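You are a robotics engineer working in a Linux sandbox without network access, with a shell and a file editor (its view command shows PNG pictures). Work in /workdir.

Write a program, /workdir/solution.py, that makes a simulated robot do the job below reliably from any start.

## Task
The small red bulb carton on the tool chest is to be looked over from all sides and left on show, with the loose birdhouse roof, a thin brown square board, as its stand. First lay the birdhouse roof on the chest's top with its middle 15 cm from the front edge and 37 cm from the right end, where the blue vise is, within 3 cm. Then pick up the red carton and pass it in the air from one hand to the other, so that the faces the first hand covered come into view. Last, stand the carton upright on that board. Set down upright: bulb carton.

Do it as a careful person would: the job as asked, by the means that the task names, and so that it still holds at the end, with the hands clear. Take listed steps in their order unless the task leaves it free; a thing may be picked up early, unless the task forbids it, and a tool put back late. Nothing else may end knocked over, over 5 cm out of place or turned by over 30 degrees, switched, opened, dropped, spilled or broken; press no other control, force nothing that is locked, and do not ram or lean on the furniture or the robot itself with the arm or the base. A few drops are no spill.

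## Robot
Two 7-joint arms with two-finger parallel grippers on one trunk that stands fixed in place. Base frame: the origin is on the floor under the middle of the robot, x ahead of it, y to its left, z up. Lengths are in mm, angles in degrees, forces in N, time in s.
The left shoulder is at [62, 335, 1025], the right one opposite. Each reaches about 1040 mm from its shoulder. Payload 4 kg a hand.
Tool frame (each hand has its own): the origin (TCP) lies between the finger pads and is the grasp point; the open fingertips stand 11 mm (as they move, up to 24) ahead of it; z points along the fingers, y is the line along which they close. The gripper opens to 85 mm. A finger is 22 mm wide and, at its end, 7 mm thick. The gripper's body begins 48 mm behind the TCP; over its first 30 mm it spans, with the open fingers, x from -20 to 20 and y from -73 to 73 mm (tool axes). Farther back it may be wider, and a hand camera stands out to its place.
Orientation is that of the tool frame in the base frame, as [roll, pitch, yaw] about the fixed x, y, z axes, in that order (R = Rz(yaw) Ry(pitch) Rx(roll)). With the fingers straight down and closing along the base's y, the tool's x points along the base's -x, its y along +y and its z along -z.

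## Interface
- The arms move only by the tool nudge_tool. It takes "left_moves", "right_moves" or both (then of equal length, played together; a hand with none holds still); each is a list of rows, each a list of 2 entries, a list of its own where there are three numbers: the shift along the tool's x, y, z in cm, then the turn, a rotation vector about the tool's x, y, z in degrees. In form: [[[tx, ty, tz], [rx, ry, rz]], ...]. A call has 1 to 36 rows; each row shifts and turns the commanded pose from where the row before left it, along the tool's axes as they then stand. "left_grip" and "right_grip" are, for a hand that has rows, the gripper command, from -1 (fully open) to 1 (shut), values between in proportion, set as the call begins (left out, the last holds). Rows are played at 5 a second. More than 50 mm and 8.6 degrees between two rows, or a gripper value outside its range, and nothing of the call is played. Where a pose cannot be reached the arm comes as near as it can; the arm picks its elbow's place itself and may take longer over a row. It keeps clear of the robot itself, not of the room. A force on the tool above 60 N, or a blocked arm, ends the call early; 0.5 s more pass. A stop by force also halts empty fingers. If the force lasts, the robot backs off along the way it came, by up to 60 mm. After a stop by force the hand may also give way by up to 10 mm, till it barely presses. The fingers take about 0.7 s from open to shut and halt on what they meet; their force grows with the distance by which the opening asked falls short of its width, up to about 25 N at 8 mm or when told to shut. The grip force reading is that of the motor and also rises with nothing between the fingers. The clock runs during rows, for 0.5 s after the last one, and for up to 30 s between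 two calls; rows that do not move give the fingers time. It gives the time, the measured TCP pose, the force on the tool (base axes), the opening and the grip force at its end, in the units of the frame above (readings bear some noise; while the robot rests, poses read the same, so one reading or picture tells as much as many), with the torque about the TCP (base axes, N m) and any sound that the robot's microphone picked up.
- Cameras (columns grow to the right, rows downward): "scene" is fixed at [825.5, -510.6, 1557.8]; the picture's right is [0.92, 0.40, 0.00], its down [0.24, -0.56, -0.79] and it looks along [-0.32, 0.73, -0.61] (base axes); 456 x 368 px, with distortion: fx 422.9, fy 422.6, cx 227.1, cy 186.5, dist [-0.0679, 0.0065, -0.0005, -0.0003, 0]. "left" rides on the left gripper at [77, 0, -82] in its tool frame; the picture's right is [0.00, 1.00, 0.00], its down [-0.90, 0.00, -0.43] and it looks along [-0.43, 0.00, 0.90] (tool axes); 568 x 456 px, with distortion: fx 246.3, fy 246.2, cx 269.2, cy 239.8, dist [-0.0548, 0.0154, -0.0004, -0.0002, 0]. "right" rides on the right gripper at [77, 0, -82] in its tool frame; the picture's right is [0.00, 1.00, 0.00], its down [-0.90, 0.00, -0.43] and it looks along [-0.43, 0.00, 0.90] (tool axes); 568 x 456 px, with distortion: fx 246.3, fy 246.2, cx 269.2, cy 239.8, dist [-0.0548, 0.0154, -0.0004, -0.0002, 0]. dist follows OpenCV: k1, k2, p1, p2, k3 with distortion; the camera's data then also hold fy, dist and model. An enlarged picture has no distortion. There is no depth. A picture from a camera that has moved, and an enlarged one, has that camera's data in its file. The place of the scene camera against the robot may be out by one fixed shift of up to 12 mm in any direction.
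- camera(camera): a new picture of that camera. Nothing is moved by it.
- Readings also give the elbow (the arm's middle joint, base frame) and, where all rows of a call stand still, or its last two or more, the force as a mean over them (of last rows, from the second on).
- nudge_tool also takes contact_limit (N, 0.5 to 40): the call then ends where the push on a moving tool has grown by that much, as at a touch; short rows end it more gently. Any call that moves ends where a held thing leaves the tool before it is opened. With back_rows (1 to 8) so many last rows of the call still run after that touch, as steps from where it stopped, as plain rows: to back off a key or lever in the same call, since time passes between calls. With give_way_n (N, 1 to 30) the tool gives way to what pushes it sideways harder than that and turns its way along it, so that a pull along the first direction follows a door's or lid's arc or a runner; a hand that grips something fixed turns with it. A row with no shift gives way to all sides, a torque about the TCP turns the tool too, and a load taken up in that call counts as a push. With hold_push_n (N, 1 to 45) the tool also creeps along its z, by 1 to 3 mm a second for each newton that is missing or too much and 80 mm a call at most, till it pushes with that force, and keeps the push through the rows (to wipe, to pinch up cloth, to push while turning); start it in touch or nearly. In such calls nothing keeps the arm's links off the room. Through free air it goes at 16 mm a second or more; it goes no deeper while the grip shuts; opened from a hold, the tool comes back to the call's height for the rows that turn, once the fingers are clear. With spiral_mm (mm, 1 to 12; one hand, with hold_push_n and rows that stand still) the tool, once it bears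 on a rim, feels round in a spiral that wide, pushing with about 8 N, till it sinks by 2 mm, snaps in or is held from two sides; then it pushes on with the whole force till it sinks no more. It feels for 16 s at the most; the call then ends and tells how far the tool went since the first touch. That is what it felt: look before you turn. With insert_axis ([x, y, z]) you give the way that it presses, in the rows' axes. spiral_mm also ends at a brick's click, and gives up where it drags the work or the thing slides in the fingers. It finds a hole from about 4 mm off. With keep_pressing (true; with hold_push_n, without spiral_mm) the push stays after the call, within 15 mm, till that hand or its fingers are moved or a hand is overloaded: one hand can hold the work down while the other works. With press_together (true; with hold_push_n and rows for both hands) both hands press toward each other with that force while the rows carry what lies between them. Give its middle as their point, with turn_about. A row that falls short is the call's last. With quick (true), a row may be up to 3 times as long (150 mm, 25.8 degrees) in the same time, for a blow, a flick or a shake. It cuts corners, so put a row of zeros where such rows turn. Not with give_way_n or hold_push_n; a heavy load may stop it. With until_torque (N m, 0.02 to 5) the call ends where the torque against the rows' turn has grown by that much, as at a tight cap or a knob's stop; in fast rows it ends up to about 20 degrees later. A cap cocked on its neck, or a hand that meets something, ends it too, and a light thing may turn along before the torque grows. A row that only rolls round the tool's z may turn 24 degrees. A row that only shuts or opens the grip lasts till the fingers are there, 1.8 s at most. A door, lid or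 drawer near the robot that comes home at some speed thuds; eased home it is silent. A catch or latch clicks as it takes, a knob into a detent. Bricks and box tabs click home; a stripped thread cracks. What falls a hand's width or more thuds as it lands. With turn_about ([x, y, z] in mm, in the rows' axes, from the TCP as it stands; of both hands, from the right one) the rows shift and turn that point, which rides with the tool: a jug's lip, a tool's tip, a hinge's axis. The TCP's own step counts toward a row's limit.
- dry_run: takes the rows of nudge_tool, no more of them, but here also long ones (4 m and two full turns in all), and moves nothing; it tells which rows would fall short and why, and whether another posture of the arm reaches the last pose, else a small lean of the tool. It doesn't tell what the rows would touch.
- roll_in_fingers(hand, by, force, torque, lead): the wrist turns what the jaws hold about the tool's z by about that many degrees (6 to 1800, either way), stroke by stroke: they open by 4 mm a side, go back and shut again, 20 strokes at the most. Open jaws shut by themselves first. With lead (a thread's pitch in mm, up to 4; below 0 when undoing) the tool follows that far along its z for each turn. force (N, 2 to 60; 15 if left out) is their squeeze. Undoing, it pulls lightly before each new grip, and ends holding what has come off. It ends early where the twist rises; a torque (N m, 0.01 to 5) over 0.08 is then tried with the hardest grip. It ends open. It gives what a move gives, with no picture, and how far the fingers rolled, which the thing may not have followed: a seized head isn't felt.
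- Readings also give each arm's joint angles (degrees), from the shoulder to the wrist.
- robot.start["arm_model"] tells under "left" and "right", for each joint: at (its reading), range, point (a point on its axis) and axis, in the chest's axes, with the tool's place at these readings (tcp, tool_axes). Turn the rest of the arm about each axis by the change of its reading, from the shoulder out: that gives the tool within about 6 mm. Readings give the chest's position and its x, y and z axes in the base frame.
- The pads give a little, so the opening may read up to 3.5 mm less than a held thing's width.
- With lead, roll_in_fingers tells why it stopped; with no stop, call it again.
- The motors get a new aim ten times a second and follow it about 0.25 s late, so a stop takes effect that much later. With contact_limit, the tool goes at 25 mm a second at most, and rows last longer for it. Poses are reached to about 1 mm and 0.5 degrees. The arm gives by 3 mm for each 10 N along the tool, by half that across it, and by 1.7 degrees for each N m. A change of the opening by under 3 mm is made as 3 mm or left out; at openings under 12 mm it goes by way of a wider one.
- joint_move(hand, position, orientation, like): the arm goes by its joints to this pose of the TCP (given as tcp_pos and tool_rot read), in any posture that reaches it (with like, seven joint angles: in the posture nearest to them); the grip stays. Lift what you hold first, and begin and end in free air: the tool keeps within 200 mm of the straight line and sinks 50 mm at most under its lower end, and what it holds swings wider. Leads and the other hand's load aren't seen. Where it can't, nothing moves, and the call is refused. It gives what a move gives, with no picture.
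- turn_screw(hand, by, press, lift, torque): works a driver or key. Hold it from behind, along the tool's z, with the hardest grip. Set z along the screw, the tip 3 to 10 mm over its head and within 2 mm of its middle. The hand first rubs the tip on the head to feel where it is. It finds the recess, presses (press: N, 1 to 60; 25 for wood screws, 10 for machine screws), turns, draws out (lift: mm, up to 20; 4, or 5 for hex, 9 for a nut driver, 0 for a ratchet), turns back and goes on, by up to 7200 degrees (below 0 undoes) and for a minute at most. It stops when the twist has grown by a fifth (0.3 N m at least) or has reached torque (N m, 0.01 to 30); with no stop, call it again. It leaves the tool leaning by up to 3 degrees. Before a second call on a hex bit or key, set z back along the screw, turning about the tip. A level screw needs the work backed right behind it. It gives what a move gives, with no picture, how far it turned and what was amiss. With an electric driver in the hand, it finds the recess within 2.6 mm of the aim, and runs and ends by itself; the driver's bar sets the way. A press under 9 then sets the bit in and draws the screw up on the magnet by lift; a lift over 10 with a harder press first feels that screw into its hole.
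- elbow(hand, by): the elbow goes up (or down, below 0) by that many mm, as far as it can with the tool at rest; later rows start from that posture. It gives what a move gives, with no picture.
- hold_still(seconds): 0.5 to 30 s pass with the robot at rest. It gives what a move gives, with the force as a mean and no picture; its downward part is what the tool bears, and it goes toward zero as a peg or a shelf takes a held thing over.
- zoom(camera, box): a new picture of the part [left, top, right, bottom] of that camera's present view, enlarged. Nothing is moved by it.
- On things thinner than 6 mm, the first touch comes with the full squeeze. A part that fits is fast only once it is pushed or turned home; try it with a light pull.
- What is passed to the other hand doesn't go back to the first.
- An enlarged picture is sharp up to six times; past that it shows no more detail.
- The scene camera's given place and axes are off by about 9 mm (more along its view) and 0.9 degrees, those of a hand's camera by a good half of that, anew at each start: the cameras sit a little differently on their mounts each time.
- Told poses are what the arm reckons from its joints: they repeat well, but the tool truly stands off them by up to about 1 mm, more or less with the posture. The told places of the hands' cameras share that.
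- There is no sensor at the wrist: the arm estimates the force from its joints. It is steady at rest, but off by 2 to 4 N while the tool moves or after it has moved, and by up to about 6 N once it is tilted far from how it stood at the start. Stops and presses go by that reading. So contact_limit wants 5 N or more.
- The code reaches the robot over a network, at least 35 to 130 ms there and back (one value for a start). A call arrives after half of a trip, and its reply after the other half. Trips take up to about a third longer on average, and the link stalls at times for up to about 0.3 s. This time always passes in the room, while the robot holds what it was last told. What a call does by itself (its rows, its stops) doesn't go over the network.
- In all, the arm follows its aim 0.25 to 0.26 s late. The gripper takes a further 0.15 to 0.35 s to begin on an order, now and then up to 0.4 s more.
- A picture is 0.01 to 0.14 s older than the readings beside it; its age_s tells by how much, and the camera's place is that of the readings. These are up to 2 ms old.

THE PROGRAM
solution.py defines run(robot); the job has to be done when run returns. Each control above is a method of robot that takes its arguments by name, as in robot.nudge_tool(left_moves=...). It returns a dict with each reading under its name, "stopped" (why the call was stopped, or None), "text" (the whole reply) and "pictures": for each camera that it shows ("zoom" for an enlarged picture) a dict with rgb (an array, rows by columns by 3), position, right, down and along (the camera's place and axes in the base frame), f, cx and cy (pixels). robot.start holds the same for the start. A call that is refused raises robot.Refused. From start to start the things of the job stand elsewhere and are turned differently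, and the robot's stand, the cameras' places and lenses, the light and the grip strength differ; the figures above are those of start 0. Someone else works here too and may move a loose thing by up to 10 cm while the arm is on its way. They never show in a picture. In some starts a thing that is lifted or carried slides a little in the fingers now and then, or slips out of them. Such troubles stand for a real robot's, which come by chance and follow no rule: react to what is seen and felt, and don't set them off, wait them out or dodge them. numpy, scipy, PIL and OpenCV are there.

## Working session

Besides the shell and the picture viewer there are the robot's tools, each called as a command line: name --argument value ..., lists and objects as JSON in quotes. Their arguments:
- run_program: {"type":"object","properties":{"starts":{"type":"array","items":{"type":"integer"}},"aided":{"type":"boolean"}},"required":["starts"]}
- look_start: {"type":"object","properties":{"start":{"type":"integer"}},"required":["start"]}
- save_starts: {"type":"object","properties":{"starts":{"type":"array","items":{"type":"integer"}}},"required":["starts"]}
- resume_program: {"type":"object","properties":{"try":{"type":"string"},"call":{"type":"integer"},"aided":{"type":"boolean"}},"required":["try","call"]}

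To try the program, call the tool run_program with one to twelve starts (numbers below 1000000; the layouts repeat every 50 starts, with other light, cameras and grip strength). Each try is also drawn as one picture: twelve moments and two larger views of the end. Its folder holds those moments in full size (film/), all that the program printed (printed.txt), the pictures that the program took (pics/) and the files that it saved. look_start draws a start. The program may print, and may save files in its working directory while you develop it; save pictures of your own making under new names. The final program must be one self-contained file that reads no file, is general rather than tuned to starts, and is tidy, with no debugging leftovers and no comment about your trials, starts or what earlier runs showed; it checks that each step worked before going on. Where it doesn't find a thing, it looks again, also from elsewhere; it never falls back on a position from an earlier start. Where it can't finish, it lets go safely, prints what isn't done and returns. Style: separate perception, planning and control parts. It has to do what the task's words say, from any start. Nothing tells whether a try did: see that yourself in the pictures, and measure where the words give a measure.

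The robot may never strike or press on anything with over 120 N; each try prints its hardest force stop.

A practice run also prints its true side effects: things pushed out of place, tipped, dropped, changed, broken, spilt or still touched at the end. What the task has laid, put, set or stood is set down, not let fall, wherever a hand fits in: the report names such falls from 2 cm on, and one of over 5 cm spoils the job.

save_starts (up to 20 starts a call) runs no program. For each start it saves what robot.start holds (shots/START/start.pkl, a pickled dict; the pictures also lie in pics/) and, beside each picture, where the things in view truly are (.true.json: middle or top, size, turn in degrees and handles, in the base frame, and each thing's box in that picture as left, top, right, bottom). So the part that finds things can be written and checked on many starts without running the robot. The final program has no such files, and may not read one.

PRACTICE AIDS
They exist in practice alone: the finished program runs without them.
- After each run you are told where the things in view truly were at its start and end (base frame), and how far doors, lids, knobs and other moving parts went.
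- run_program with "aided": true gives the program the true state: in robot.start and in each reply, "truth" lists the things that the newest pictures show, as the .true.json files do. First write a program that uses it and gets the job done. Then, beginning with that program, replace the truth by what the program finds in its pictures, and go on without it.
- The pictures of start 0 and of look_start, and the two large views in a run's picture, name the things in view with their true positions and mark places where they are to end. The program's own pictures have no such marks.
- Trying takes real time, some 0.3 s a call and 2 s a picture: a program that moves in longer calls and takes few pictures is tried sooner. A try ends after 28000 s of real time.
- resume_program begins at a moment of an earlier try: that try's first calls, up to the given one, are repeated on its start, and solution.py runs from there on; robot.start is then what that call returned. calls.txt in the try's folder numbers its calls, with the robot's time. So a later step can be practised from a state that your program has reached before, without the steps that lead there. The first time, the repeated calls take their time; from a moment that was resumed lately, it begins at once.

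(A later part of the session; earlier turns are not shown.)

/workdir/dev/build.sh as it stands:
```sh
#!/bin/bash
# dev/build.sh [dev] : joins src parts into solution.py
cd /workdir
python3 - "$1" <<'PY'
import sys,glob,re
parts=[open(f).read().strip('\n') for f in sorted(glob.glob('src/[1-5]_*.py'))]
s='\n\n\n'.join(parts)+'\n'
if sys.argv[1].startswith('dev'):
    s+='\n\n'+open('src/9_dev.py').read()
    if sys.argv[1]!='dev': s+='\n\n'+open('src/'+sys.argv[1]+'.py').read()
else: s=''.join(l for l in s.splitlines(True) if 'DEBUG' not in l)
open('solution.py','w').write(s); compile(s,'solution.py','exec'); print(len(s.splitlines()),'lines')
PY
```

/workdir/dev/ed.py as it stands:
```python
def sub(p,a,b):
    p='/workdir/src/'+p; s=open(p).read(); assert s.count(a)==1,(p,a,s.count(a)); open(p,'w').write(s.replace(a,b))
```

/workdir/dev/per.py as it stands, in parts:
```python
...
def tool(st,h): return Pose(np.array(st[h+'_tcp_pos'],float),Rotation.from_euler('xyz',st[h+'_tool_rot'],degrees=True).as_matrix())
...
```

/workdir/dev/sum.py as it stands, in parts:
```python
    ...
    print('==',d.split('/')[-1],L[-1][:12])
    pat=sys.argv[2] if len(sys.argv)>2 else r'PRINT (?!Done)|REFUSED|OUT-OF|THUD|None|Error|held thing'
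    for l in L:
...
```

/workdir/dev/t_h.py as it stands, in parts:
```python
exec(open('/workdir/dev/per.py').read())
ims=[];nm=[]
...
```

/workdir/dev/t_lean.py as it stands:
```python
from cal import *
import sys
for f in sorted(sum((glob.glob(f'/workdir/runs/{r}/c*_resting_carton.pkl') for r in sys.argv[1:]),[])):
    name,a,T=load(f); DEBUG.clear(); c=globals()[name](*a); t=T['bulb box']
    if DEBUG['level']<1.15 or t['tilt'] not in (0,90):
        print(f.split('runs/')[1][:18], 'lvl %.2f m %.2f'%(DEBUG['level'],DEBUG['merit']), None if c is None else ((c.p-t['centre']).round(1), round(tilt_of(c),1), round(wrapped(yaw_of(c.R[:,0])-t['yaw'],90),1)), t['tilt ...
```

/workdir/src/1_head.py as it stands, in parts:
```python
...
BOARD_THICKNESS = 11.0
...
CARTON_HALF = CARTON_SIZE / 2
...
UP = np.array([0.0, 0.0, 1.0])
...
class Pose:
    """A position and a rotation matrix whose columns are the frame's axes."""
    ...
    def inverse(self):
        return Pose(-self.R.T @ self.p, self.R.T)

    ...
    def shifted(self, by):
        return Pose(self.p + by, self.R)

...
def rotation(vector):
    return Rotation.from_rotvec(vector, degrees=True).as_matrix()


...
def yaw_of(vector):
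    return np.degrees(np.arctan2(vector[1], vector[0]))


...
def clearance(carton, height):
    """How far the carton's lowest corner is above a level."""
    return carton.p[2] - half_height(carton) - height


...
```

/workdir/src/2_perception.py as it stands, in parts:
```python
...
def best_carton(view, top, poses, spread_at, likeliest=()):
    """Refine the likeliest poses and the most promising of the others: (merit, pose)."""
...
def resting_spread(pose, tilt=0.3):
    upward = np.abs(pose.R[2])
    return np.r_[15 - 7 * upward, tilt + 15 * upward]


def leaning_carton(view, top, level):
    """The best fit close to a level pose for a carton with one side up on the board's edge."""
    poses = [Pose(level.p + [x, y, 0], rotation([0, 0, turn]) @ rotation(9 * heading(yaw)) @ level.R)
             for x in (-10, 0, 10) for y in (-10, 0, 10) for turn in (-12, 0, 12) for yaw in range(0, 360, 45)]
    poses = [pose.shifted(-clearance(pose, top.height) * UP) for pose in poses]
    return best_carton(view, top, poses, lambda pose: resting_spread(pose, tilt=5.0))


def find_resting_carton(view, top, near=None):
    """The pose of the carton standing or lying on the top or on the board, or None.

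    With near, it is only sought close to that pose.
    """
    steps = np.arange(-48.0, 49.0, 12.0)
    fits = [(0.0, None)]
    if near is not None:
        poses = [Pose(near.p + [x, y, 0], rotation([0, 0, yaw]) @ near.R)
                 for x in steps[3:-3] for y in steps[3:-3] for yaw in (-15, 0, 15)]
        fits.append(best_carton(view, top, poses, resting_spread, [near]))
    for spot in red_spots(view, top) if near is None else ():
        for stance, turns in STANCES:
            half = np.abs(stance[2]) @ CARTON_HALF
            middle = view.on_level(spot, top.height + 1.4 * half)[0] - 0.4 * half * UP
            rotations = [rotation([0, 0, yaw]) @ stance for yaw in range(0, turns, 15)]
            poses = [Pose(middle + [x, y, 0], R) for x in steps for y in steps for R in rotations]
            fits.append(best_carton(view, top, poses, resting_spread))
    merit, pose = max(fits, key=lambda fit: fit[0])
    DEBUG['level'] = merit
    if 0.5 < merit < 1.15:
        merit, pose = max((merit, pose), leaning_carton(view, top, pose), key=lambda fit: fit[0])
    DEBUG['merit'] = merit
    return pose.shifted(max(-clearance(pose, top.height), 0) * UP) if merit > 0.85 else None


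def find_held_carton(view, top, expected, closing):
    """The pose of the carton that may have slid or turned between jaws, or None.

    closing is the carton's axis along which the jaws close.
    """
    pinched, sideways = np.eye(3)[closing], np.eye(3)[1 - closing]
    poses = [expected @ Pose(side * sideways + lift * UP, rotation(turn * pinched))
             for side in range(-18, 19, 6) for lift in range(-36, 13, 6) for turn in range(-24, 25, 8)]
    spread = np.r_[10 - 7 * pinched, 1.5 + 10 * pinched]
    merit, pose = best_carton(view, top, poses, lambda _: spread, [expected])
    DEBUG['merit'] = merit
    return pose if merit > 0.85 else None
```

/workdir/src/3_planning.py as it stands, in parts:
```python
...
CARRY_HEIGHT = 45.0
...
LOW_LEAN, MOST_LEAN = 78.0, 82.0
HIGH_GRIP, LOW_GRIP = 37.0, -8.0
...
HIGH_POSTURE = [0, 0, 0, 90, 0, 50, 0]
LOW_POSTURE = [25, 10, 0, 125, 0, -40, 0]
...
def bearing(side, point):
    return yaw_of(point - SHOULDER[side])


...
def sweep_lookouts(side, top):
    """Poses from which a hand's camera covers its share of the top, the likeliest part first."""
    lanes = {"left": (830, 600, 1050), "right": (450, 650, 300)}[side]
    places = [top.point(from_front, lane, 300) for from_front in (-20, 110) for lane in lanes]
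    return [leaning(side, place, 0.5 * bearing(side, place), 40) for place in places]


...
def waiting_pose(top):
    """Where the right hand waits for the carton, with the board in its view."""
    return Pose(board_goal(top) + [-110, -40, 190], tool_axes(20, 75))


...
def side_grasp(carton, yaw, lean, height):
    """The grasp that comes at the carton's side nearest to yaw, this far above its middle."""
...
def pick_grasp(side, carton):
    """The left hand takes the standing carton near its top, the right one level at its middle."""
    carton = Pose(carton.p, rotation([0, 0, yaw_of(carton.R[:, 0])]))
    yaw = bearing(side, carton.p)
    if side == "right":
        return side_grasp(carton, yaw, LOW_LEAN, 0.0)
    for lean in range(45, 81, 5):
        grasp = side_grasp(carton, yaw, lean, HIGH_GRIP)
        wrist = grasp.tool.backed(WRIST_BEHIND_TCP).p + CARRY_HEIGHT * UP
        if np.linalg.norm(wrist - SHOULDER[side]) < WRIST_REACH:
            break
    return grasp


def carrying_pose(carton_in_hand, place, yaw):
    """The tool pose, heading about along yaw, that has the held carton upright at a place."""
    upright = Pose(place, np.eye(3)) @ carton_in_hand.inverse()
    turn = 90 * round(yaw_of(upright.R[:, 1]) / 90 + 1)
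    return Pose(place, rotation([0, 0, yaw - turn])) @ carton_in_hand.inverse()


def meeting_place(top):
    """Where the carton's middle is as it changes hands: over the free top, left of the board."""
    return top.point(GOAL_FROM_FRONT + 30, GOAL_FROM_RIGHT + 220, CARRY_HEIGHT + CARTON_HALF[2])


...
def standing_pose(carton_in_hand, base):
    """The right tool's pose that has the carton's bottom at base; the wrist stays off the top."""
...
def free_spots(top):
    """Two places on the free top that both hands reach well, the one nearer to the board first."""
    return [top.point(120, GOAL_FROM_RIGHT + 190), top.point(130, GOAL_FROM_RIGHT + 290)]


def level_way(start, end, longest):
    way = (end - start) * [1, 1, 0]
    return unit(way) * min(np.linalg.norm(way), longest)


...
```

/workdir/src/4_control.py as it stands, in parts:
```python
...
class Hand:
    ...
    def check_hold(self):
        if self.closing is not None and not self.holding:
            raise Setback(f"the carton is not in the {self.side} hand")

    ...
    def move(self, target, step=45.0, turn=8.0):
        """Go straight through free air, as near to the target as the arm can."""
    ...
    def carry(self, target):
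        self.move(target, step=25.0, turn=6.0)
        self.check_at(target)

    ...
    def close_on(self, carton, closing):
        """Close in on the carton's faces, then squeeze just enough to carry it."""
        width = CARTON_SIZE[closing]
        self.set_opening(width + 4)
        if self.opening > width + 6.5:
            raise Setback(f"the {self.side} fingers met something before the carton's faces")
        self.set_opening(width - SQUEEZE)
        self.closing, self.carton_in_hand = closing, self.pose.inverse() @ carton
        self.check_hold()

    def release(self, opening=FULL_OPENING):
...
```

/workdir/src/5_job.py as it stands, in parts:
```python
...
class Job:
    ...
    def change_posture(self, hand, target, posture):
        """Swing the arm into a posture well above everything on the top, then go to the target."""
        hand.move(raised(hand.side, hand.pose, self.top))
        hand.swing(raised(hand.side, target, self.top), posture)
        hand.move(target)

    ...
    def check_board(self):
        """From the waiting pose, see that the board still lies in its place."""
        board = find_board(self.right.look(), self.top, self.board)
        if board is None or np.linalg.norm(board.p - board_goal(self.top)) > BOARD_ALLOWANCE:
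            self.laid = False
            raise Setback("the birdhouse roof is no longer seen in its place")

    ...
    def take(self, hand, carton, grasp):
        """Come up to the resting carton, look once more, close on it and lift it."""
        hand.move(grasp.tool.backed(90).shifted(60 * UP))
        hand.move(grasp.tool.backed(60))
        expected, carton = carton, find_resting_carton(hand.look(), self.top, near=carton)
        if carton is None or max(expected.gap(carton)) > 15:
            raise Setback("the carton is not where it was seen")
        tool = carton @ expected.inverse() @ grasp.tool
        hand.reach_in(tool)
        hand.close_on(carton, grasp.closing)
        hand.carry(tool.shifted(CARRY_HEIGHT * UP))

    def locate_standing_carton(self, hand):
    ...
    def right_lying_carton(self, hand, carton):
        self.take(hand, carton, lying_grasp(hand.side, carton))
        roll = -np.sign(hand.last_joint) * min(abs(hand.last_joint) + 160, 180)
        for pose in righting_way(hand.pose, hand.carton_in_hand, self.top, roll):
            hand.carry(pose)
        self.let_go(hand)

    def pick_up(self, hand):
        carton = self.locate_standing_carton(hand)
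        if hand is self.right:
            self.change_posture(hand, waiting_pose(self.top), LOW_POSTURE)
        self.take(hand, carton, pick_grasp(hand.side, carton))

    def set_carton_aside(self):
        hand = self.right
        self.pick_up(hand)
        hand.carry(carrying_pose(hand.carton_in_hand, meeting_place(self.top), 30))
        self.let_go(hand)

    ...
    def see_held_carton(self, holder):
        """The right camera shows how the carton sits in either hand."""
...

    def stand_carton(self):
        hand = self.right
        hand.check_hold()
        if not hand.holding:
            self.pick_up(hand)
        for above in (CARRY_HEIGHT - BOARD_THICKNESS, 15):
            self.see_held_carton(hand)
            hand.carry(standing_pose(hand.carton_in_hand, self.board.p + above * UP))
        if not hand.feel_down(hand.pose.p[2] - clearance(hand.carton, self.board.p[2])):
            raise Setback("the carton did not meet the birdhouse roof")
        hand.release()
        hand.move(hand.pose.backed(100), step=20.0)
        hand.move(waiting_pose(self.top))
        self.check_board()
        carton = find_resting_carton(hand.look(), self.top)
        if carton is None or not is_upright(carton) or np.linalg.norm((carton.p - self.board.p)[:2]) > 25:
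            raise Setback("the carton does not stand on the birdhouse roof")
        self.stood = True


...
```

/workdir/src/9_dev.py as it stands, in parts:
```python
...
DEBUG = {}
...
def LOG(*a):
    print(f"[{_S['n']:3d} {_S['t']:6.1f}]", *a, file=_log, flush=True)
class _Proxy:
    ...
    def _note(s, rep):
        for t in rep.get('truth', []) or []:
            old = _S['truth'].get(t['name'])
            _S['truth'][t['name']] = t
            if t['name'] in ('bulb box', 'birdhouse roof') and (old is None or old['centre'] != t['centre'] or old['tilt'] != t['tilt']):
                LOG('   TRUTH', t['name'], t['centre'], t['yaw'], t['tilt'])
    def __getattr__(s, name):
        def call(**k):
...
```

```bash
cd /workdir; cat > /tmp/e3.py <<'EOF'
import sys; sys.path.insert(0,'/workdir/dev')
from ed import sub
sub('2_perception.py','''    merit, pose = max(fits, key=lambda fit: fit[0])
    DEBUG['level'] = merit
    if 0.5 < merit < 1.15:
        merit, pose = max((merit, pose), leaning_carton(view, top, pose), key=lambda fit: fit[0])
    DEBUG['merit'] = merit
''','''    DEBUG['level'] = max(merit for merit, _ in fits)
    if all(merit < 1.15 for merit, _ in fits):
        fits += [leaning_carton(view, top, pose) for merit, pose in fits if merit > 0.6]
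    merit, pose = max(fits, key=lambda fit: fit[0])
    DEBUG['merit'] = merit
''')
sub('2_perception.py','''    return best_carton(view, top, poses, lambda pose: resting_spread(pose, tilt=5.0))
''','''    merit, pose = best_carton(view, top, poses, lambda pose: resting_spread(pose, tilt=5.0))
    return merit - 0.1, pose
''')
sub('2_perception.py','''    """The best fit close to a level pose for a carton with one side up on the board's edge."""''',
'''    """The best fit, less a handicap, for a carton near a level pose but up on the board's edge."""''')
sub('2_perception.py','for lift in range(-36, 13, 6)','for lift in range(-48, 13, 6)')
sub('3_planning.py','''    """The left hand takes the standing carton near its top, the right one level at its middle."""
    carton = Pose(carton.p, rotation([0, 0, yaw_of(carton.R[:, 0])]))
    yaw = bearing(side, carton.p)
    if side == "right":
        return side_grasp(carton, yaw, LOW_LEAN, 0.0)
    for lean in range(45, 81, 5):
        grasp = side_grasp(carton, yaw, lean, HIGH_GRIP)
''','''    """The standing carton is taken near its top, which leaves room for a second hand below."""
    carton = Pose(carton.p, rotation([0, 0, yaw_of(carton.R[:, 0])]))
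    for lean in range(45, 81, 5):
        grasp = side_grasp(carton, bearing(side, carton.p), lean, HIGH_GRIP)
''')
sub('3_planning.py','''def carrying_pose(''','''def squared(carton_in_hand, closing):
    """Closing jaws centre the carton and turn its pinched faces square to them."""
    normal = carton_in_hand.R[:, closing]
    turn = np.degrees(np.cross(normal, [0, np.sign(normal[1]), 0]))
    return Pose(carton_in_hand.p * [1, 0, 1], rotation(turn) @ carton_in_hand.R)


def carrying_pose(''')
sub('4_control.py','''        self.closing, self.carton_in_hand = closing, self.pose.inverse() @ carton
        self.check_hold()
''','''        self.closing, self.carton_in_hand = closing, squared(self.pose.inverse() @ carton, closing)
        self.check_hold()
''')
sub('5_job.py','''        hand.carry(tool.shifted(CARRY_HEIGHT * UP))
''','''        self.lift(hand)

    def lift(self, hand):
        hand.carry(hand.pose.shifted((CARRY_HEIGHT - clearance(hand.carton, self.top.height)) * UP))
''')
sub('5_job.py','''        if hand is self.right:
            self.change_posture(hand, waiting_pose(self.top), LOW_POSTURE)
        self.take(''','''        self.take(''')
sub('5_job.py','''        hand.carry(carrying_pose(hand.carton_in_hand, meeting_place(self.top), 30))
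''','''        spot = free_spots(self.top)[1] + (CARRY_HEIGHT + CARTON_HALF[2]) * UP
        hand.carry(carrying_pose(hand.carton_in_hand, spot, bearing("right", spot)))
''')
sub('5_job.py','''    def stand_carton(self):
        hand = self.right
        hand.check_hold()
        if not hand.holding:
            self.pick_up(hand)
        for above in (CARRY_HEIGHT - BOARD_THICKNESS, 15):
            self.see_held_carton(hand)
            hand.carry(standing_pose(hand.carton_in_hand, self.board.p + above * UP))
''','''    def carry_to_board(self):
        """Cross the board's edge in short legs, with a look before each.

        A carton that has slid down in the fingers is lifted again before it can push the board.
        """
        hand = self.right
        above = self.board.p + (CARRY_HEIGHT - BOARD_THICKNESS) * UP
        for distance in (150, 130, 110, 90, 0):
            carton = self.see_held_carton(hand)
            if clearance(carton, self.top.height) < CARRY_HEIGHT - 15:
                self.lift(hand)
            hand.carry(standing_pose(hand.carton_in_hand, above + level_way(above, carton.p, distance)))
        self.see_held_carton(hand)

    def fetch_to_board(self):
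        """Pick the carton up again after a setback, and bring it over the board."""
        hand = self.right
        self.change_posture(hand, sweep_lookouts("right", self.top)[0], HIGH_POSTURE)
        self.check_board()
        self.pick_up(hand)
        hand.carry(standing_pose(hand.carton_in_hand, self.board.p + (CARRY_HEIGHT - BOARD_THICKNESS) * UP))

    def stand_carton(self):
        hand = self.right
        hand.check_hold()
        if hand.holding:
            self.carry_to_board()
        else:
            self.fetch_to_board()
        hand.carry(standing_pose(hand.carton_in_hand, self.board.p + 15 * UP))
''')
sub('5_job.py','''        hand.move(waiting_pose(self.top))
        self.check_board()
        carton = find''','''        hand.move(hand.pose.shifted(110 * UP))
        self.check_board()
        carton = find''')
sub('5_job.py','"""From the waiting pose, see that the board still lies in its place."""','"""See with the right camera that the board still lies in its place."""')
sub('9_dev.py',"if t['name'] in ('bulb box', 'birdhouse roof') and (old is None or old['centre'] != t['centre'] or old['tilt'] != t['tilt']):\n                LOG('   TRUTH', t['name'], t['centre'], t['yaw'], t['tilt'])",
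"if t['name'] in ('bulb box', 'birdhouse roof') and (old is None or old['centre'] != t['centre'] or old['tilt'] != t['tilt']):\n                LOG('   TRUTH', t['name'], t['centre'], t['yaw'], t['tilt'])\n            elif old is not None and old['centre'] != t['centre']: LOG('   OTHER-MOVED', t['name'], t['centre'])")
EOF
python3 /tmp/e3.py && dev/build.sh dev; sed -i 's/|held thing/|held thing|OTHER-MOVED/' dev/sum.py; cd dev;  python3 t_lean.py '014_start*' '010_start*' 2>&1 | awk 'NR<9 || /27/'
```

```text
1341 lines
010_start1/c034_fi lvl 0.99 m 0.99 (array([ 1.7, -1.4,  1.4]), np.float64(0.0), np.float64(-1.8)) 0
014_start1/c036_fi lvl 0.98 m 0.98 (array([ 1.3, -1.3,  1.8]), np.float64(0.1), np.float64(-1.7)) 0
014_start1/c197_fi lvl 0.68 m 1.26 (array([-1.1,  4.5,  3.9]), np.float64(9.4), np.float64(-0.0)) 10
014_start1/c200_fi lvl 0.78 m 1.22 (array([0. , 5.2, 1.8]), np.float64(9.5), np.float64(-0.7)) 10
014_start1/c203_fi lvl 0.92 m 1.21 (array([-0.1,  3.6,  1.8]), np.float64(9.7), np.float64(0.4)) 10
014_start1/c206_fi lvl 0.86 m 1.19 (array([0.2, 3.1, 1.5]), np.float64(9.7), np.float64(0.2)) 10
014_start1/c213_fi lvl 0.80 m 1.24 (array([-0.7,  0.6,  2.6]), np.float64(9.1), np.float64(3.8)) 10
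014_start1/c218_fi lvl 0.78 m 1.26 (array([-1.1,  4.2,  3.9]), np.float64(9.6), np.float64(0.1)) 10
014_start1/c227_fi lvl 0.91 m 1.19 (array([0.1, 3.2, 1.3]), np.float64(9.6), np.float64(0.4)) 10
014_start1/c270_fi lvl 0.89 m 1.19 (array([0.2, 3.1, 1.3]), np.float64(9.7), np.float64(0.4)) 10
014_start1/c277_fi lvl 0.83 m 1.26 (array([0.7, 2.2, 1.4]), np.float64(9.1), np.float64(0.9)) 10
014_start27/c073_f lvl 1.04 m 1.04 (array([ 1.1, -0.2, -0.5]), np.float64(90.0), np.float64(38.6)) 90
014_start27/c098_f lvl 0.98 m 0.98 (array([ 0.5,  1.1, -0.5]), np.float64(0.0), np.float64(-0.9)) 0
```

run_program --starts '[0,3,5,7,8,9,10,11]' --aided true

```text
start 0: the program crashed; ended at 8 s after 1 calls; force stops 0; side effects: none; picture: runs/015_start0/film.png
truly, at the start (base frame, mm): birdhouse roof middle [801.0, 75.0, 935.0], turned -57.0 degrees; tool chest top top [805.0, 580.0, 930.0], turned -90.0 degrees; bulb box middle [710.0, 532.0, 985.0], turned 3.0 degrees; bench vise screw middle [540.0, -255.0, 1003.0], turned to 3780.0 degrees (shut 0.0, open 7200.0); bench vise jaw middle [647.0, -280.0, 1009.0], slid to 42.0 (shut 0.0, open 80.0)
truly, at the end (base frame, mm): birdhouse roof middle [801.0, 75.0, 935.0], turned -57.0 degrees; tool chest top top [805.0, 580.0, 930.0], turned -90.0 degrees; bulb box middle [710.0, 532.0, 985.0], turned 3.0 degrees; bench vise screw middle [540.0, -255.0, 1003.0], turned to 3780.0 degrees (shut 0.0, open 7200.0); bench vise jaw middle [647.0, -280.0, 1009.0], slid to 42.0 (shut 0.0, open 80.0); tool chest key middle [582.0, 450.0, 879.0], turned to -0.0 degrees (shut 0.0, open 90.0); top wide chest drawer middle [753.0, 453.0, 810.0], slid to 0.0 (shut 0.0, open 340.0)
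truly, parts that move: bench vise screw turns from 0 (shut) to 7200 (open) degrees: 3780 at the start, 3780 to 3780 on the way, 3780 at the end; bench vise jaw slides from 0 (shut) to 80 (open) mm: 42 at the start, 42 to 42 on the way, 42 at the end; tool chest key turns from 0 (shut) to 90 (open) degrees: -0 at the start, -0 to -0 on the way, -0 at the end; top wide chest drawer slides from 0 (shut) to 340 (open) mm: 0 at the start, 0 to 0 on the way, 0 at the end
Traceback (most recent call last):
  File "solution.py", line 1339, in run
    try: _run(_Proxy(robot))
         ~~~~^^^^^^^^^^^^^^^
  File "solution.py", line 1265, in run
    job.carry_out()
    ~~~~~~~~~~~~~^^
  File "solution.py", line 1023, in carry_out
    self.steps_left()[0][1]()
    ~~~~~~~~~~~~~~~~~~~~~~~^^
  File "solution.py", line 1077, in survey
    hand.swing(first_lookouts(hand.side)[0], HIGH_POSTURE)
    ~~~~~~~~~~^^^^^^^^^^^^^^^^^^^^^^^^^^^^^^^^^^^^^^^^^^^^
  File "solution.py", line 906, in swing
    self.readings.update(self.robot.joint_move(hand=self.side, position=target.p.tolist(),
                         ~~~~~~~~~~~~~~~~~~~~~^^^^^^^^^^^^^^^^^^^^^^^^^^^^^^^^^^^^^^^^^^^^
  File "solution.py", line 1304, in call
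    s._note(rep)
    ~~~~~~~^^^^^
  File "solution.py", line 1289, in _note
    elif old is not None and old['centre'] != t['centre']: LOG('   OTHER-MOVED', t['name'], t['centre'])
                             ~~~^^^^^^^^^^
KeyError: 'centre'

start 3: the program crashed; ended at 7 s after 1 calls; force stops 0; side effects: none; picture: runs/015_start3/film.png
truly, at the start (base frame, mm): birdhouse roof middle [784.0, -36.0, 935.0], turned -75.0 degrees; tool chest top top [805.0, 480.0, 930.0], turned -90.0 degrees; bulb box middle [898.0, 542.0, 985.0], turned 52.0 degrees; bench vise screw middle [540.0, -355.0, 1003.0], turned to 3780.0 degrees (shut 0.0, open 7200.0); bench vise jaw middle [647.0, -380.0, 1009.0], slid to 42.0 (shut 0.0, open 80.0)
truly, at the end (base frame, mm): birdhouse roof middle [784.0, -36.0, 935.0], turned -75.0 degrees; tool chest top top [805.0, 480.0, 930.0], turned -90.0 degrees; bulb box middle [898.0, 542.0, 985.0], turned 52.0 degrees; bench vise screw middle [540.0, -355.0, 1003.0], turned to 3780.0 degrees (shut 0.0, open 7200.0); bench vise jaw middle [647.0, -380.0, 1009.0], slid to 42.0 (shut 0.0, open 80.0); tool chest key middle [582.0, 350.0, 879.0], turned to -0.0 degrees (shut 0.0, open 90.0); top wide chest drawer middle [753.0, 353.0, 810.0], slid to 0.0 (shut 0.0, open 340.0)
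truly, parts that move: bench vise screw turns from 0 (shut) to 7200 (open) degrees: 3780 at the start, 3780 to 3780 on the way, 3780 at the end; bench vise jaw slides from 0 (shut) to 80 (open) mm: 42 at the start, 42 to 42 on the way, 42 at the end; tool chest key turns from 0 (shut) to 90 (open) degrees: -0 at the start, -0 to -0 on the way, -0 at the end; top wide chest drawer slides from 0 (shut) to 340 (open) mm: 0 at the start, 0 to 0 on the way, 0 at the end
Traceback (most recent call last):
  File "solution.py", line 1339, in run
    try: _run(_Proxy(robot))
         ~~~~^^^^^^^^^^^^^^^
  File "solution.py", line 1265, in run
    job.carry_out()
    ~~~~~~~~~~~~~^^
  File "solution.py", line 1023, in carry_out
    self.steps_left()[0][1]()
    ~~~~~~~~~~~~~~~~~~~~~~~^^
  File "solution.py", line 1077, in survey
    hand.swing(first_lookouts(hand.side)[0], HIGH_POSTURE)
    ~~~~~~~~~~^^^^^^^^^^^^^^^^^^^^^^^^^^^^^^^^^^^^^^^^^^^^
  File "solution.py", line 906, in swing
    self.readings.update(self.robot.joint_move(hand=self.side, position=target.p.tolist(),
                         ~~~~~~~~~~~~~~~~~~~~~^^^^^^^^^^^^^^^^^^^^^^^^^^^^^^^^^^^^^^^^^^^^
  File "solution.py", line 1304, in call
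    s._note(rep)
    ~~~~~~~^^^^^
  File "solution.py", line 1289, in _note
    elif old is not None and old['centre'] != t['centre']: LOG('   OTHER-MOVED', t['name'], t['centre'])
                             ~~~^^^^^^^^^^
KeyError: 'centre'

start 5: the program crashed; ended at 21 s after 7 calls; force stops 0; side effects: none; picture: runs/015_start5/film.png
truly, at the start (base frame, mm): birdhouse roof middle [702.0, 167.0, 935.0], turned -144.0 degrees; bulb box middle [590.0, 393.0, 985.0], turned 16.0 degrees; bench vise screw middle [490.0, -305.0, 1003.0], turned to 3780.0 degrees (shut 0.0, open 7200.0); bench vise jaw middle [597.0, -330.0, 1009.0], slid to 42.0 (shut 0.0, open 80.0); tool chest key middle [532.0, 400.0, 879.0], turned to -0.0 degrees (shut 0.0, open 90.0)
truly, at the end (base frame, mm): birdhouse roof middle [702.0, 167.0, 935.0], turned -144.0 degrees; tool chest top top [755.0, 530.0, 930.0], turned -90.0 degrees; bulb box middle [590.0, 393.0, 985.0], turned 16.0 degrees; marker middle [877.0, -132.0, 1000.0], turned -34.0 degrees; pencil middle [877.0, -108.0, 1000.0], turned -36.0 degrees; bench vise jaw middle [597.0, -330.0, 1009.0], slid to 42.0 (shut 0.0, open 80.0); marker middle [901.0, -108.0, 1000.0], turned -31.0 degrees; marker middle [901.0, -132.0, 1000.0], turned 1.0 degrees; pen cup middle [889.0, -120.0, 980.0], turned 0.0 degrees; bench vise screw middle [490.0, -305.0, 1003.0], turned to 3780.0 degrees (shut 0.0, open 7200.0); yard tool battery middle [888.0, -345.0, 1074.0], turned 0.0 degrees; big battery charger middle [888.0, -345.0, 975.0], turned 0.0 degrees
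truly, parts that move: bench vise screw turns from 0 (shut) to 7200 (open) degrees: 3780 at the start, 3780 to 3780 on the way, 3780 at the end; bench vise jaw slides from 0 (shut) to 80 (open) mm: 42 at the start, 42 to 42 on the way, 42 at the end; tool chest key turns from 0 (shut) to 90 (open) degrees: -0 at the start, -0 to -0 on the way, -0 at the end; top wide chest drawer slides from 0 (shut) to 340 (open) mm: 0 at the start, 0 to 0 on the way, 0 at the end
Traceback (most recent call last):
  File "solution.py", line 1339, in run
    try: _run(_Proxy(robot))
         ~~~~^^^^^^^^^^^^^^^
  File "solution.py", line 1265, in run
    job.carry_out()
    ~~~~~~~~~~~~~^^
  File "solution.py", line 1023, in carry_out
    self.steps_left()[0][1]()
    ~~~~~~~~~~~~~~~~~~~~~~~^^
  File "solution.py", line 1079, in survey
    height = self.search(self.right, first_lookouts("right"), self.height_of_top, "the chest's top")
  File "solution.py", line 1035, in search
    found = find(hand.look())
                 ~~~~~~~~~^^
  File "solution.py", line 990, in look
    return self.view_of(self.picture())
                        ~~~~~~~~~~~~^^
  File "solution.py", line 981, in picture
    self.readings.update(self.robot.hold_still(seconds=0.5))
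                         ~~~~~~~~~~~~~~~~~~~~~^^^^^^^^^^^^^
  File "solution.py", line 1304, in call
    s._note(rep)
    ~~~~~~~^^^^^
  File "solution.py", line 1289, in _note
    elif old is not None and old['centre'] != t['centre']: LOG('   OTHER-MOVED', t['name'], t['centre'])
                             ~~~^^^^^^^^^^
KeyError: 'centre'

start 7: the program crashed; ended at 8 s after 1 calls; force stops 0; side effects: none; picture: runs/015_start7/film.png
truly, at the start (base frame, mm): birdhouse roof middle [811.0, 67.0, 935.0], turned 8.0 degrees; tool chest top top [805.0, 580.0, 930.0], turned -90.0 degrees; bulb box middle [737.0, 323.0, 985.0], turned -73.0 degrees; bench vise screw middle [540.0, -255.0, 1003.0], turned to 3780.0 degrees (shut 0.0, open 7200.0); bench vise jaw middle [647.0, -280.0, 1009.0], slid to 42.0 (shut 0.0, open 80.0)
truly, at the end (base frame, mm): birdhouse roof middle [811.0, 67.0, 935.0], turned 8.0 degrees; tool chest top top [805.0, 580.0, 930.0], turned -90.0 degrees; bulb box middle [737.0, 323.0, 985.0], turned -73.0 degrees; bench vise screw middle [540.0, -255.0, 1003.0], turned to 3780.0 degrees (shut 0.0, open 7200.0); tool chest key middle [582.0, 450.0, 879.0], turned to -0.0 degrees (shut 0.0, open 90.0); bench vise jaw middle [647.0, -280.0, 1009.0], slid to 42.0 (shut 0.0, open 80.0); top wide chest drawer middle [753.0, 453.0, 810.0], slid to 0.0 (shut 0.0, open 340.0)
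truly, parts that move: bench vise screw turns from 0 (shut) to 7200 (open) degrees: 3780 at the start, 3780 to 3780 on the way, 3780 at the end; bench vise jaw slides from 0 (shut) to 80 (open) mm: 42 at the start, 42 to 42 on the way, 42 at the end; tool chest key turns from 0 (shut) to 90 (open) degrees: -0 at the start, -0 to -0 on the way, -0 at the end; top wide chest drawer slides from 0 (shut) to 340 (open) mm: 0 at the start, 0 to 0 on the way, 0 at the end
Traceback (most recent call last):
  File "solution.py", line 1339, in run
    try: _run(_Proxy(robot))
         ~~~~^^^^^^^^^^^^^^^
  File "solution.py", line 1265, in run
    job.carry_out()
    ~~~~~~~~~~~~~^^
  File "solution.py", line 1023, in carry_out
    self.steps_left()[0][1]()
    ~~~~~~~~~~~~~~~~~~~~~~~^^
  File "solution.py", line 1077, in survey
    hand.swing(first_lookouts(hand.side)[0], HIGH_POSTURE)
    ~~~~~~~~~~^^^^^^^^^^^^^^^^^^^^^^^^^^^^^^^^^^^^^^^^^^^^
  File "solution.py", line 906, in swing
    self.readings.update(self.robot.joint_move(hand=self.side, position=target.p.tolist(),
                         ~~~~~~~~~~~~~~~~~~~~~^^^^^^^^^^^^^^^^^^^^^^^^^^^^^^^^^^^^^^^^^^^^
  File "solution.py", line 1304, in call
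    s._note(rep)
    ~~~~~~~^^^^^
  File "solution.py", line 1289, in _note
    elif old is not None and old['centre'] != t['centre']: LOG('   OTHER-MOVED', t['name'], t['centre'])
                             ~~~^^^^^^^^^^
KeyError: 'centre'

start 8: the program crashed; ended at 8 s after 1 calls; force stops 0; side effects: none; picture: runs/015_start8/film.png
truly, at the start (base frame, mm): birdhouse roof middle [679.0, 3.0, 935.0], turned -151.0 degrees; tool chest top top [755.0, 530.0, 930.0], turned -90.0 degrees; bulb box middle [587.0, 441.0, 985.0], turned -70.0 degrees; bench vise screw middle [490.0, -305.0, 1003.0], turned to 3780.0 degrees (shut 0.0, open 7200.0); bench vise jaw middle [597.0, -330.0, 1009.0], slid to 42.0 (shut 0.0, open 80.0); tool chest key middle [532.0, 400.0, 879.0], turned to -0.0 degrees (shut 0.0, open 90.0)
truly, at the end (base frame, mm): birdhouse roof middle [679.0, 3.0, 935.0], turned -151.0 degrees; tool chest top top [755.0, 530.0, 930.0], turned -90.0 degrees; bulb box middle [587.0, 441.0, 985.0], turned -70.0 degrees; bench vise screw middle [490.0, -305.0, 1003.0], turned to 3780.0 degrees (shut 0.0, open 7200.0); bench vise jaw middle [597.0, -330.0, 1009.0], slid to 42.0 (shut 0.0, open 80.0); tool chest key middle [532.0, 400.0, 879.0], turned to -0.0 degrees (shut 0.0, open 90.0); top wide chest drawer middle [703.0, 403.0, 810.0], slid to 0.0 (shut 0.0, open 340.0)
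truly, parts that move: bench vise screw turns from 0 (shut) to 7200 (open) degrees: 3780 at the start, 3780 to 3780 on the way, 3780 at the end; bench vise jaw slides from 0 (shut) to 80 (open) mm: 42 at the start, 42 to 42 on the way, 42 at the end; tool chest key turns from 0 (shut) to 90 (open) degrees: -0 at the start, -0 to -0 on the way, -0 at the end; top wide chest drawer slides from 0 (shut) to 340 (open) mm: 0 at the start, 0 to 0 on the way, 0 at the end
Traceback (most recent call last):
  File "solution.py", line 1339, in run
    try: _run(_Proxy(robot))
         ~~~~^^^^^^^^^^^^^^^
  File "solution.py", line 1265, in run
    job.carry_out()
    ~~~~~~~~~~~~~^^
  File "solution.py", line 1023, in carry_out
    self.steps_left()[0][1]()
    ~~~~~~~~~~~~~~~~~~~~~~~^^
  File "solution.py", line 1077, in survey
    hand.swing(first_lookouts(hand.side)[0], HIGH_POSTURE)
    ~~~~~~~~~~^^^^^^^^^^^^^^^^^^^^^^^^^^^^^^^^^^^^^^^^^^^^
  File "solution.py", line 906, in swing
    self.readings.update(self.robot.joint_move(hand=self.side, position=target.p.tolist(),
                         ~~~~~~~~~~~~~~~~~~~~~^^^^^^^^^^^^^^^^^^^^^^^^^^^^^^^^^^^^^^^^^^^^
  File "solution.py", line 1304, in call
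    s._note(rep)
    ~~~~~~~^^^^^
  File "solution.py", line 1289, in _note
    elif old is not None and old['centre'] != t['centre']: LOG('   OTHER-MOVED', t['name'], t['centre'])
                             ~~~^^^^^^^^^^
KeyError: 'centre'

start 9: the program crashed; ended at 8 s after 1 calls; force stops 0; side effects: none; picture: runs/015_start9/film.png
truly, at the start (base frame, mm): birdhouse roof middle [775.0, 136.0, 935.0], turned 78.0 degrees; tool chest top top [805.0, 580.0, 930.0], turned -90.0 degrees; bulb box middle [734.0, 494.0, 985.0], turned 163.0 degrees; bench vise screw middle [540.0, -255.0, 1003.0], turned to 3780.0 degrees (shut 0.0, open 7200.0); bench vise jaw middle [647.0, -280.0, 1009.0], slid to 42.0 (shut 0.0, open 80.0)
truly, at the end (base frame, mm): birdhouse roof middle [775.0, 136.0, 935.0], turned 78.0 degrees; tool chest top top [805.0, 580.0, 930.0], turned -90.0 degrees; bulb box middle [734.0, 494.0, 985.0], turned 163.0 degrees; bench vise screw middle [540.0, -255.0, 1003.0], turned to 3780.0 degrees (shut 0.0, open 7200.0); bench vise jaw middle [647.0, -280.0, 1009.0], slid to 42.0 (shut 0.0, open 80.0); top wide chest drawer middle [753.0, 453.0, 810.0], slid to 0.0 (shut 0.0, open 340.0)
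truly, parts that move: bench vise screw turns from 0 (shut) to 7200 (open) degrees: 3780 at the start, 3780 to 3780 on the way, 3780 at the end; bench vise jaw slides from 0 (shut) to 80 (open) mm: 42 at the start, 42 to 42 on the way, 42 at the end; top wide chest drawer slides from 0 (shut) to 340 (open) mm: 0 at the start, 0 to 0 on the way, 0 at the end
Traceback (most recent call last):
  File "solution.py", line 1339, in run
    try: _run(_Proxy(robot))
         ~~~~^^^^^^^^^^^^^^^
  File "solution.py", line 1265, in run
    job.carry_out()
    ~~~~~~~~~~~~~^^
  File "solution.py", line 1023, in carry_out
    self.steps_left()[0][1]()
    ~~~~~~~~~~~~~~~~~~~~~~~^^
  File "solution.py", line 1077, in survey
    hand.swing(first_lookouts(hand.side)[0], HIGH_POSTURE)
    ~~~~~~~~~~^^^^^^^^^^^^^^^^^^^^^^^^^^^^^^^^^^^^^^^^^^^^
  File "solution.py", line 906, in swing
    self.readings.update(self.robot.joint_move(hand=self.side, position=target.p.tolist(),
                         ~~~~~~~~~~~~~~~~~~~~~^^^^^^^^^^^^^^^^^^^^^^^^^^^^^^^^^^^^^^^^^^^^
  File "solution.py", line 1304, in call
    s._note(rep)
    ~~~~~~~^^^^^
  File "solution.py", line 1289, in _note
    elif old is not None and old['centre'] != t['centre']: LOG('   OTHER-MOVED', t['name'], t['centre'])
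                             ~~~^^^^^^^^^^
KeyError: 'centre'

start 10: the program crashed; ended at 8 s after 1 calls; force stops 0; side effects: none; picture: runs/015_start10/film.png
truly, at the start (base frame, mm): birdhouse roof middle [752.0, 118.0, 935.0], turned 2.0 degrees; tool chest top top [805.0, 530.0, 930.0], turned -90.0 degrees; bulb box middle [856.0, 397.0, 985.0], turned 52.0 degrees; bench vise screw middle [540.0, -305.0, 1003.0], turned to 3780.0 degrees (shut 0.0, open 7200.0); tool chest key middle [582.0, 400.0, 879.0], turned to -0.0 degrees (shut 0.0, open 90.0); bench vise jaw middle [647.0, -330.0, 1009.0], slid to 42.0 (shut 0.0, open 80.0)
truly, at the end (base frame, mm): birdhouse roof middle [752.0, 118.0, 935.0], turned 2.0 degrees; tool chest top top [805.0, 530.0, 930.0], turned -90.0 degrees; bulb box middle [856.0, 397.0, 985.0], turned 52.0 degrees; bench vise screw middle [540.0, -305.0, 1003.0], turned to 3780.0 degrees (shut 0.0, open 7200.0); tool chest key middle [582.0, 400.0, 879.0], turned to -0.0 degrees (shut 0.0, open 90.0); bench vise jaw middle [647.0, -330.0, 1009.0], slid to 42.0 (shut 0.0, open 80.0); top wide chest drawer middle [753.0, 403.0, 810.0], slid to 0.0 (shut 0.0, open 340.0)
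truly, parts that move: bench vise screw turns from 0 (shut) to 7200 (open) degrees: 3780 at the start, 3780 to 3780 on the way, 3780 at the end; tool chest key turns from 0 (shut) to 90 (open) degrees: -0 at the start, -0 to -0 on the way, -0 at the end; bench vise jaw slides from 0 (shut) to 80 (open) mm: 42 at the start, 42 to 42 on the way, 42 at the end; top wide chest drawer slides from 0 (shut) to 340 (open) mm: 0 at the start, 0 to 0 on the way, 0 at the end
Traceback (most recent call last):
  File "solution.py", line 1339, in run
    try: _run(_Proxy(robot))
         ~~~~^^^^^^^^^^^^^^^
  File "solution.py", line 1265, in run
    job.carry_out()
    ~~~~~~~~~~~~~^^
  File "solution.py", line 1023, in carry_out
    self.steps_left()[0][1]()
    ~~~~~~~~~~~~~~~~~~~~~~~^^
  File "solution.py", line 1077, in survey
    hand.swing(first_lookouts(hand.side)[0], HIGH_POSTURE)
    ~~~~~~~~~~^^^^^^^^^^^^^^^^^^^^^^^^^^^^^^^^^^^^^^^^^^^^
  File "solution.py", line 906, in swing
    self.readings.update(self.robot.joint_move(hand=self.side, position=target.p.tolist(),
                         ~~~~~~~~~~~~~~~~~~~~~^^^^^^^^^^^^^^^^^^^^^^^^^^^^^^^^^^^^^^^^^^^^
  File "solution.py", line 1304, in call
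    s._note(rep)
    ~~~~~~~^^^^^
  File "solution.py", line 1289, in _note
    elif old is not None and old['centre'] != t['centre']: LOG('   OTHER-MOVED', t['name'], t['centre'])
                             ~~~^^^^^^^^^^
KeyError: 'centre'

start 11: the program crashed; ended at 7 s after 1 calls; force stops 0; side effects: none; picture: runs/015_start11/film.png
truly, at the start (base frame, mm): birdhouse roof middle [708.0, 207.0, 935.0], turned 159.0 degrees; tool chest top top [805.0, 580.0, 930.0], turned -90.0 degrees; bulb box middle [753.0, 498.0, 985.0], turned 74.0 degrees; bench vise screw middle [540.0, -255.0, 1003.0], turned to 3780.0 degrees (shut 0.0, open 7200.0); bench vise jaw middle [647.0, -280.0, 1009.0], slid to 42.0 (shut 0.0, open 80.0); tool chest key middle [582.0, 450.0, 879.0], turned to -0.0 degrees (shut 0.0, open 90.0)
truly, at the end (base frame, mm): birdhouse roof middle [708.0, 207.0, 935.0], turned 159.0 degrees; tool chest top top [805.0, 580.0, 930.0], turned -90.0 degrees; bulb box middle [753.0, 498.0, 985.0], turned 74.0 degrees; bench vise screw middle [540.0, -255.0, 1003.0], turned to 3780.0 degrees (shut 0.0, open 7200.0); bench vise jaw middle [647.0, -280.0, 1009.0], slid to 42.0 (shut 0.0, open 80.0); tool chest key middle [582.0, 450.0, 879.0], turned to -0.0 degrees (shut 0.0, open 90.0); top wide chest drawer middle [753.0, 453.0, 810.0], slid to 0.0 (shut 0.0, open 340.0)
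truly, parts that move: bench vise screw turns from 0 (shut) to 7200 (open) degrees: 3780 at the start, 3780 to 3780 on the way, 3780 at the end; bench vise jaw slides from 0 (shut) to 80 (open) mm: 42 at the start, 42 to 42 on the way, 42 at the end; tool chest key turns from 0 (shut) to 90 (open) degrees: -0 at the start, -0 to -0 on the way, -0 at the end; top wide chest drawer slides from 0 (shut) to 340 (open) mm: 0 at the start, 0 to 0 on the way, 0 at the end
Traceback (most recent call last):
  File "solution.py", line 1339, in run
    try: _run(_Proxy(robot))
         ~~~~^^^^^^^^^^^^^^^
  File "solution.py", line 1265, in run
    job.carry_out()
    ~~~~~~~~~~~~~^^
  File "solution.py", line 1023, in carry_out
    self.steps_left()[0][1]()
    ~~~~~~~~~~~~~~~~~~~~~~~^^
  File "solution.py", line 1077, in survey
    hand.swing(first_lookouts(hand.side)[0], HIGH_POSTURE)
    ~~~~~~~~~~^^^^^^^^^^^^^^^^^^^^^^^^^^^^^^^^^^^^^^^^^^^^
  File "solution.py", line 906, in swing
    self.readings.update(self.robot.joint_move(hand=self.side, position=target.p.tolist(),
                         ~~~~~~~~~~~~~~~~~~~~~^^^^^^^^^^^^^^^^^^^^^^^^^^^^^^^^^^^^^^^^^^^^
  File "solution.py", line 1304, in call
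    s._note(rep)
    ~~~~~~~^^^^^
  File "solution.py", line 1289, in _note
    elif old is not None and old['centre'] != t['centre']: LOG('   OTHER-MOVED', t['name'], t['centre'])
                             ~~~^^^^^^^^^^
KeyError: 'centre'
```

```bash
cd /workdir; python3 - <<'EOF'
import sys; sys.path.insert(0,'/workdir/dev')
from ed import sub
sub('9_dev.py',"elif old is not None and old['centre'] != t['centre']:","elif old is not None and t['name'].startswith('bench') and old['centre'] != t['centre']:")
EOF
dev/build.sh dev
```

```text
1341 lines
```

run_program --starts '[0]' --aided true

```text
start 0: the program ran to its end; ended at 133 s after 96 calls; force stops 0; side effects: none; picture: runs/016_start0/film.png
truly, at the start (base frame, mm): birdhouse roof middle [801.0, 75.0, 935.0], turned -57.0 degrees; tool chest top top [805.0, 580.0, 930.0], turned -90.0 degrees; bulb box middle [710.0, 532.0, 985.0], turned 3.0 degrees; bench vise screw middle [540.0, -255.0, 1003.0], turned to 3780.0 degrees (shut 0.0, open 7200.0); bench vise jaw middle [647.0, -280.0, 1009.0], slid to 42.0 (shut 0.0, open 80.0)
truly, at the end (base frame, mm): birdhouse roof middle [726.0, -35.0, 935.0], turned -60.0 degrees; tool chest top top [805.0, 580.0, 930.0], turned -90.0 degrees; bulb box middle [724.0, -34.0, 996.0], turned -90.0 degrees; bench vise screw middle [540.0, -255.0, 1003.0], turned to 3780.0 degrees (shut 0.0, open 7200.0); bench vise jaw middle [647.0, -280.0, 1009.0], slid to 42.0 (shut 0.0, open 80.0); pencil middle [973.0, -102.0, 1000.0], turned -27.0 degrees; marker middle [973.0, -126.0, 1000.0], turned -21.0 degrees; marker middle [997.0, -102.0, 1000.0], turned -61.0 degrees; pen cup middle [985.0, -114.0, 980.0], turned 0.0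 degrees; marker middle [997.0, -126.0, 1000.0], turned -41.0 degrees; yard tool battery middle [938.0, -295.0, 1074.0], turned 0.0 degrees; big battery charger middle [938.0, -295.0, 975.0], turned 0.0 degrees
truly, parts that move: bench vise screw turns from 0 (shut) to 7200 (open) degrees: 3780 at the start, 3780 to 3780 on the way, 3780 at the end; bench vise jaw slides from 0 (shut) to 80 (open) mm: 42 at the start, 42 to 42 on the way, 42 at the end; tool chest key turns from 0 (shut) to 90 (open) degrees: -0 at the start, -0 to -0 on the way, -0 at the end; top wide chest drawer slides from 0 (shut) to 340 (open) mm: 0 at the start, 0 to 0 on the way, 0 at the end; power station switch turns from 0 (shut) to 50 (open) degrees: 50 at the start, 50 to 50 on the way, 50 at the end; fourth wide chest drawer slides from 0 (shut) to 340 (open) mm: 0 at the start, 0 to 0 on the way, 0 at the end; third wide chest drawer slides from 0 (shut) to 340 (open) mm: 0 at the start, 0 to 0 on the way, 0 at the end
Done: the carton stands on the birdhouse roof.
```

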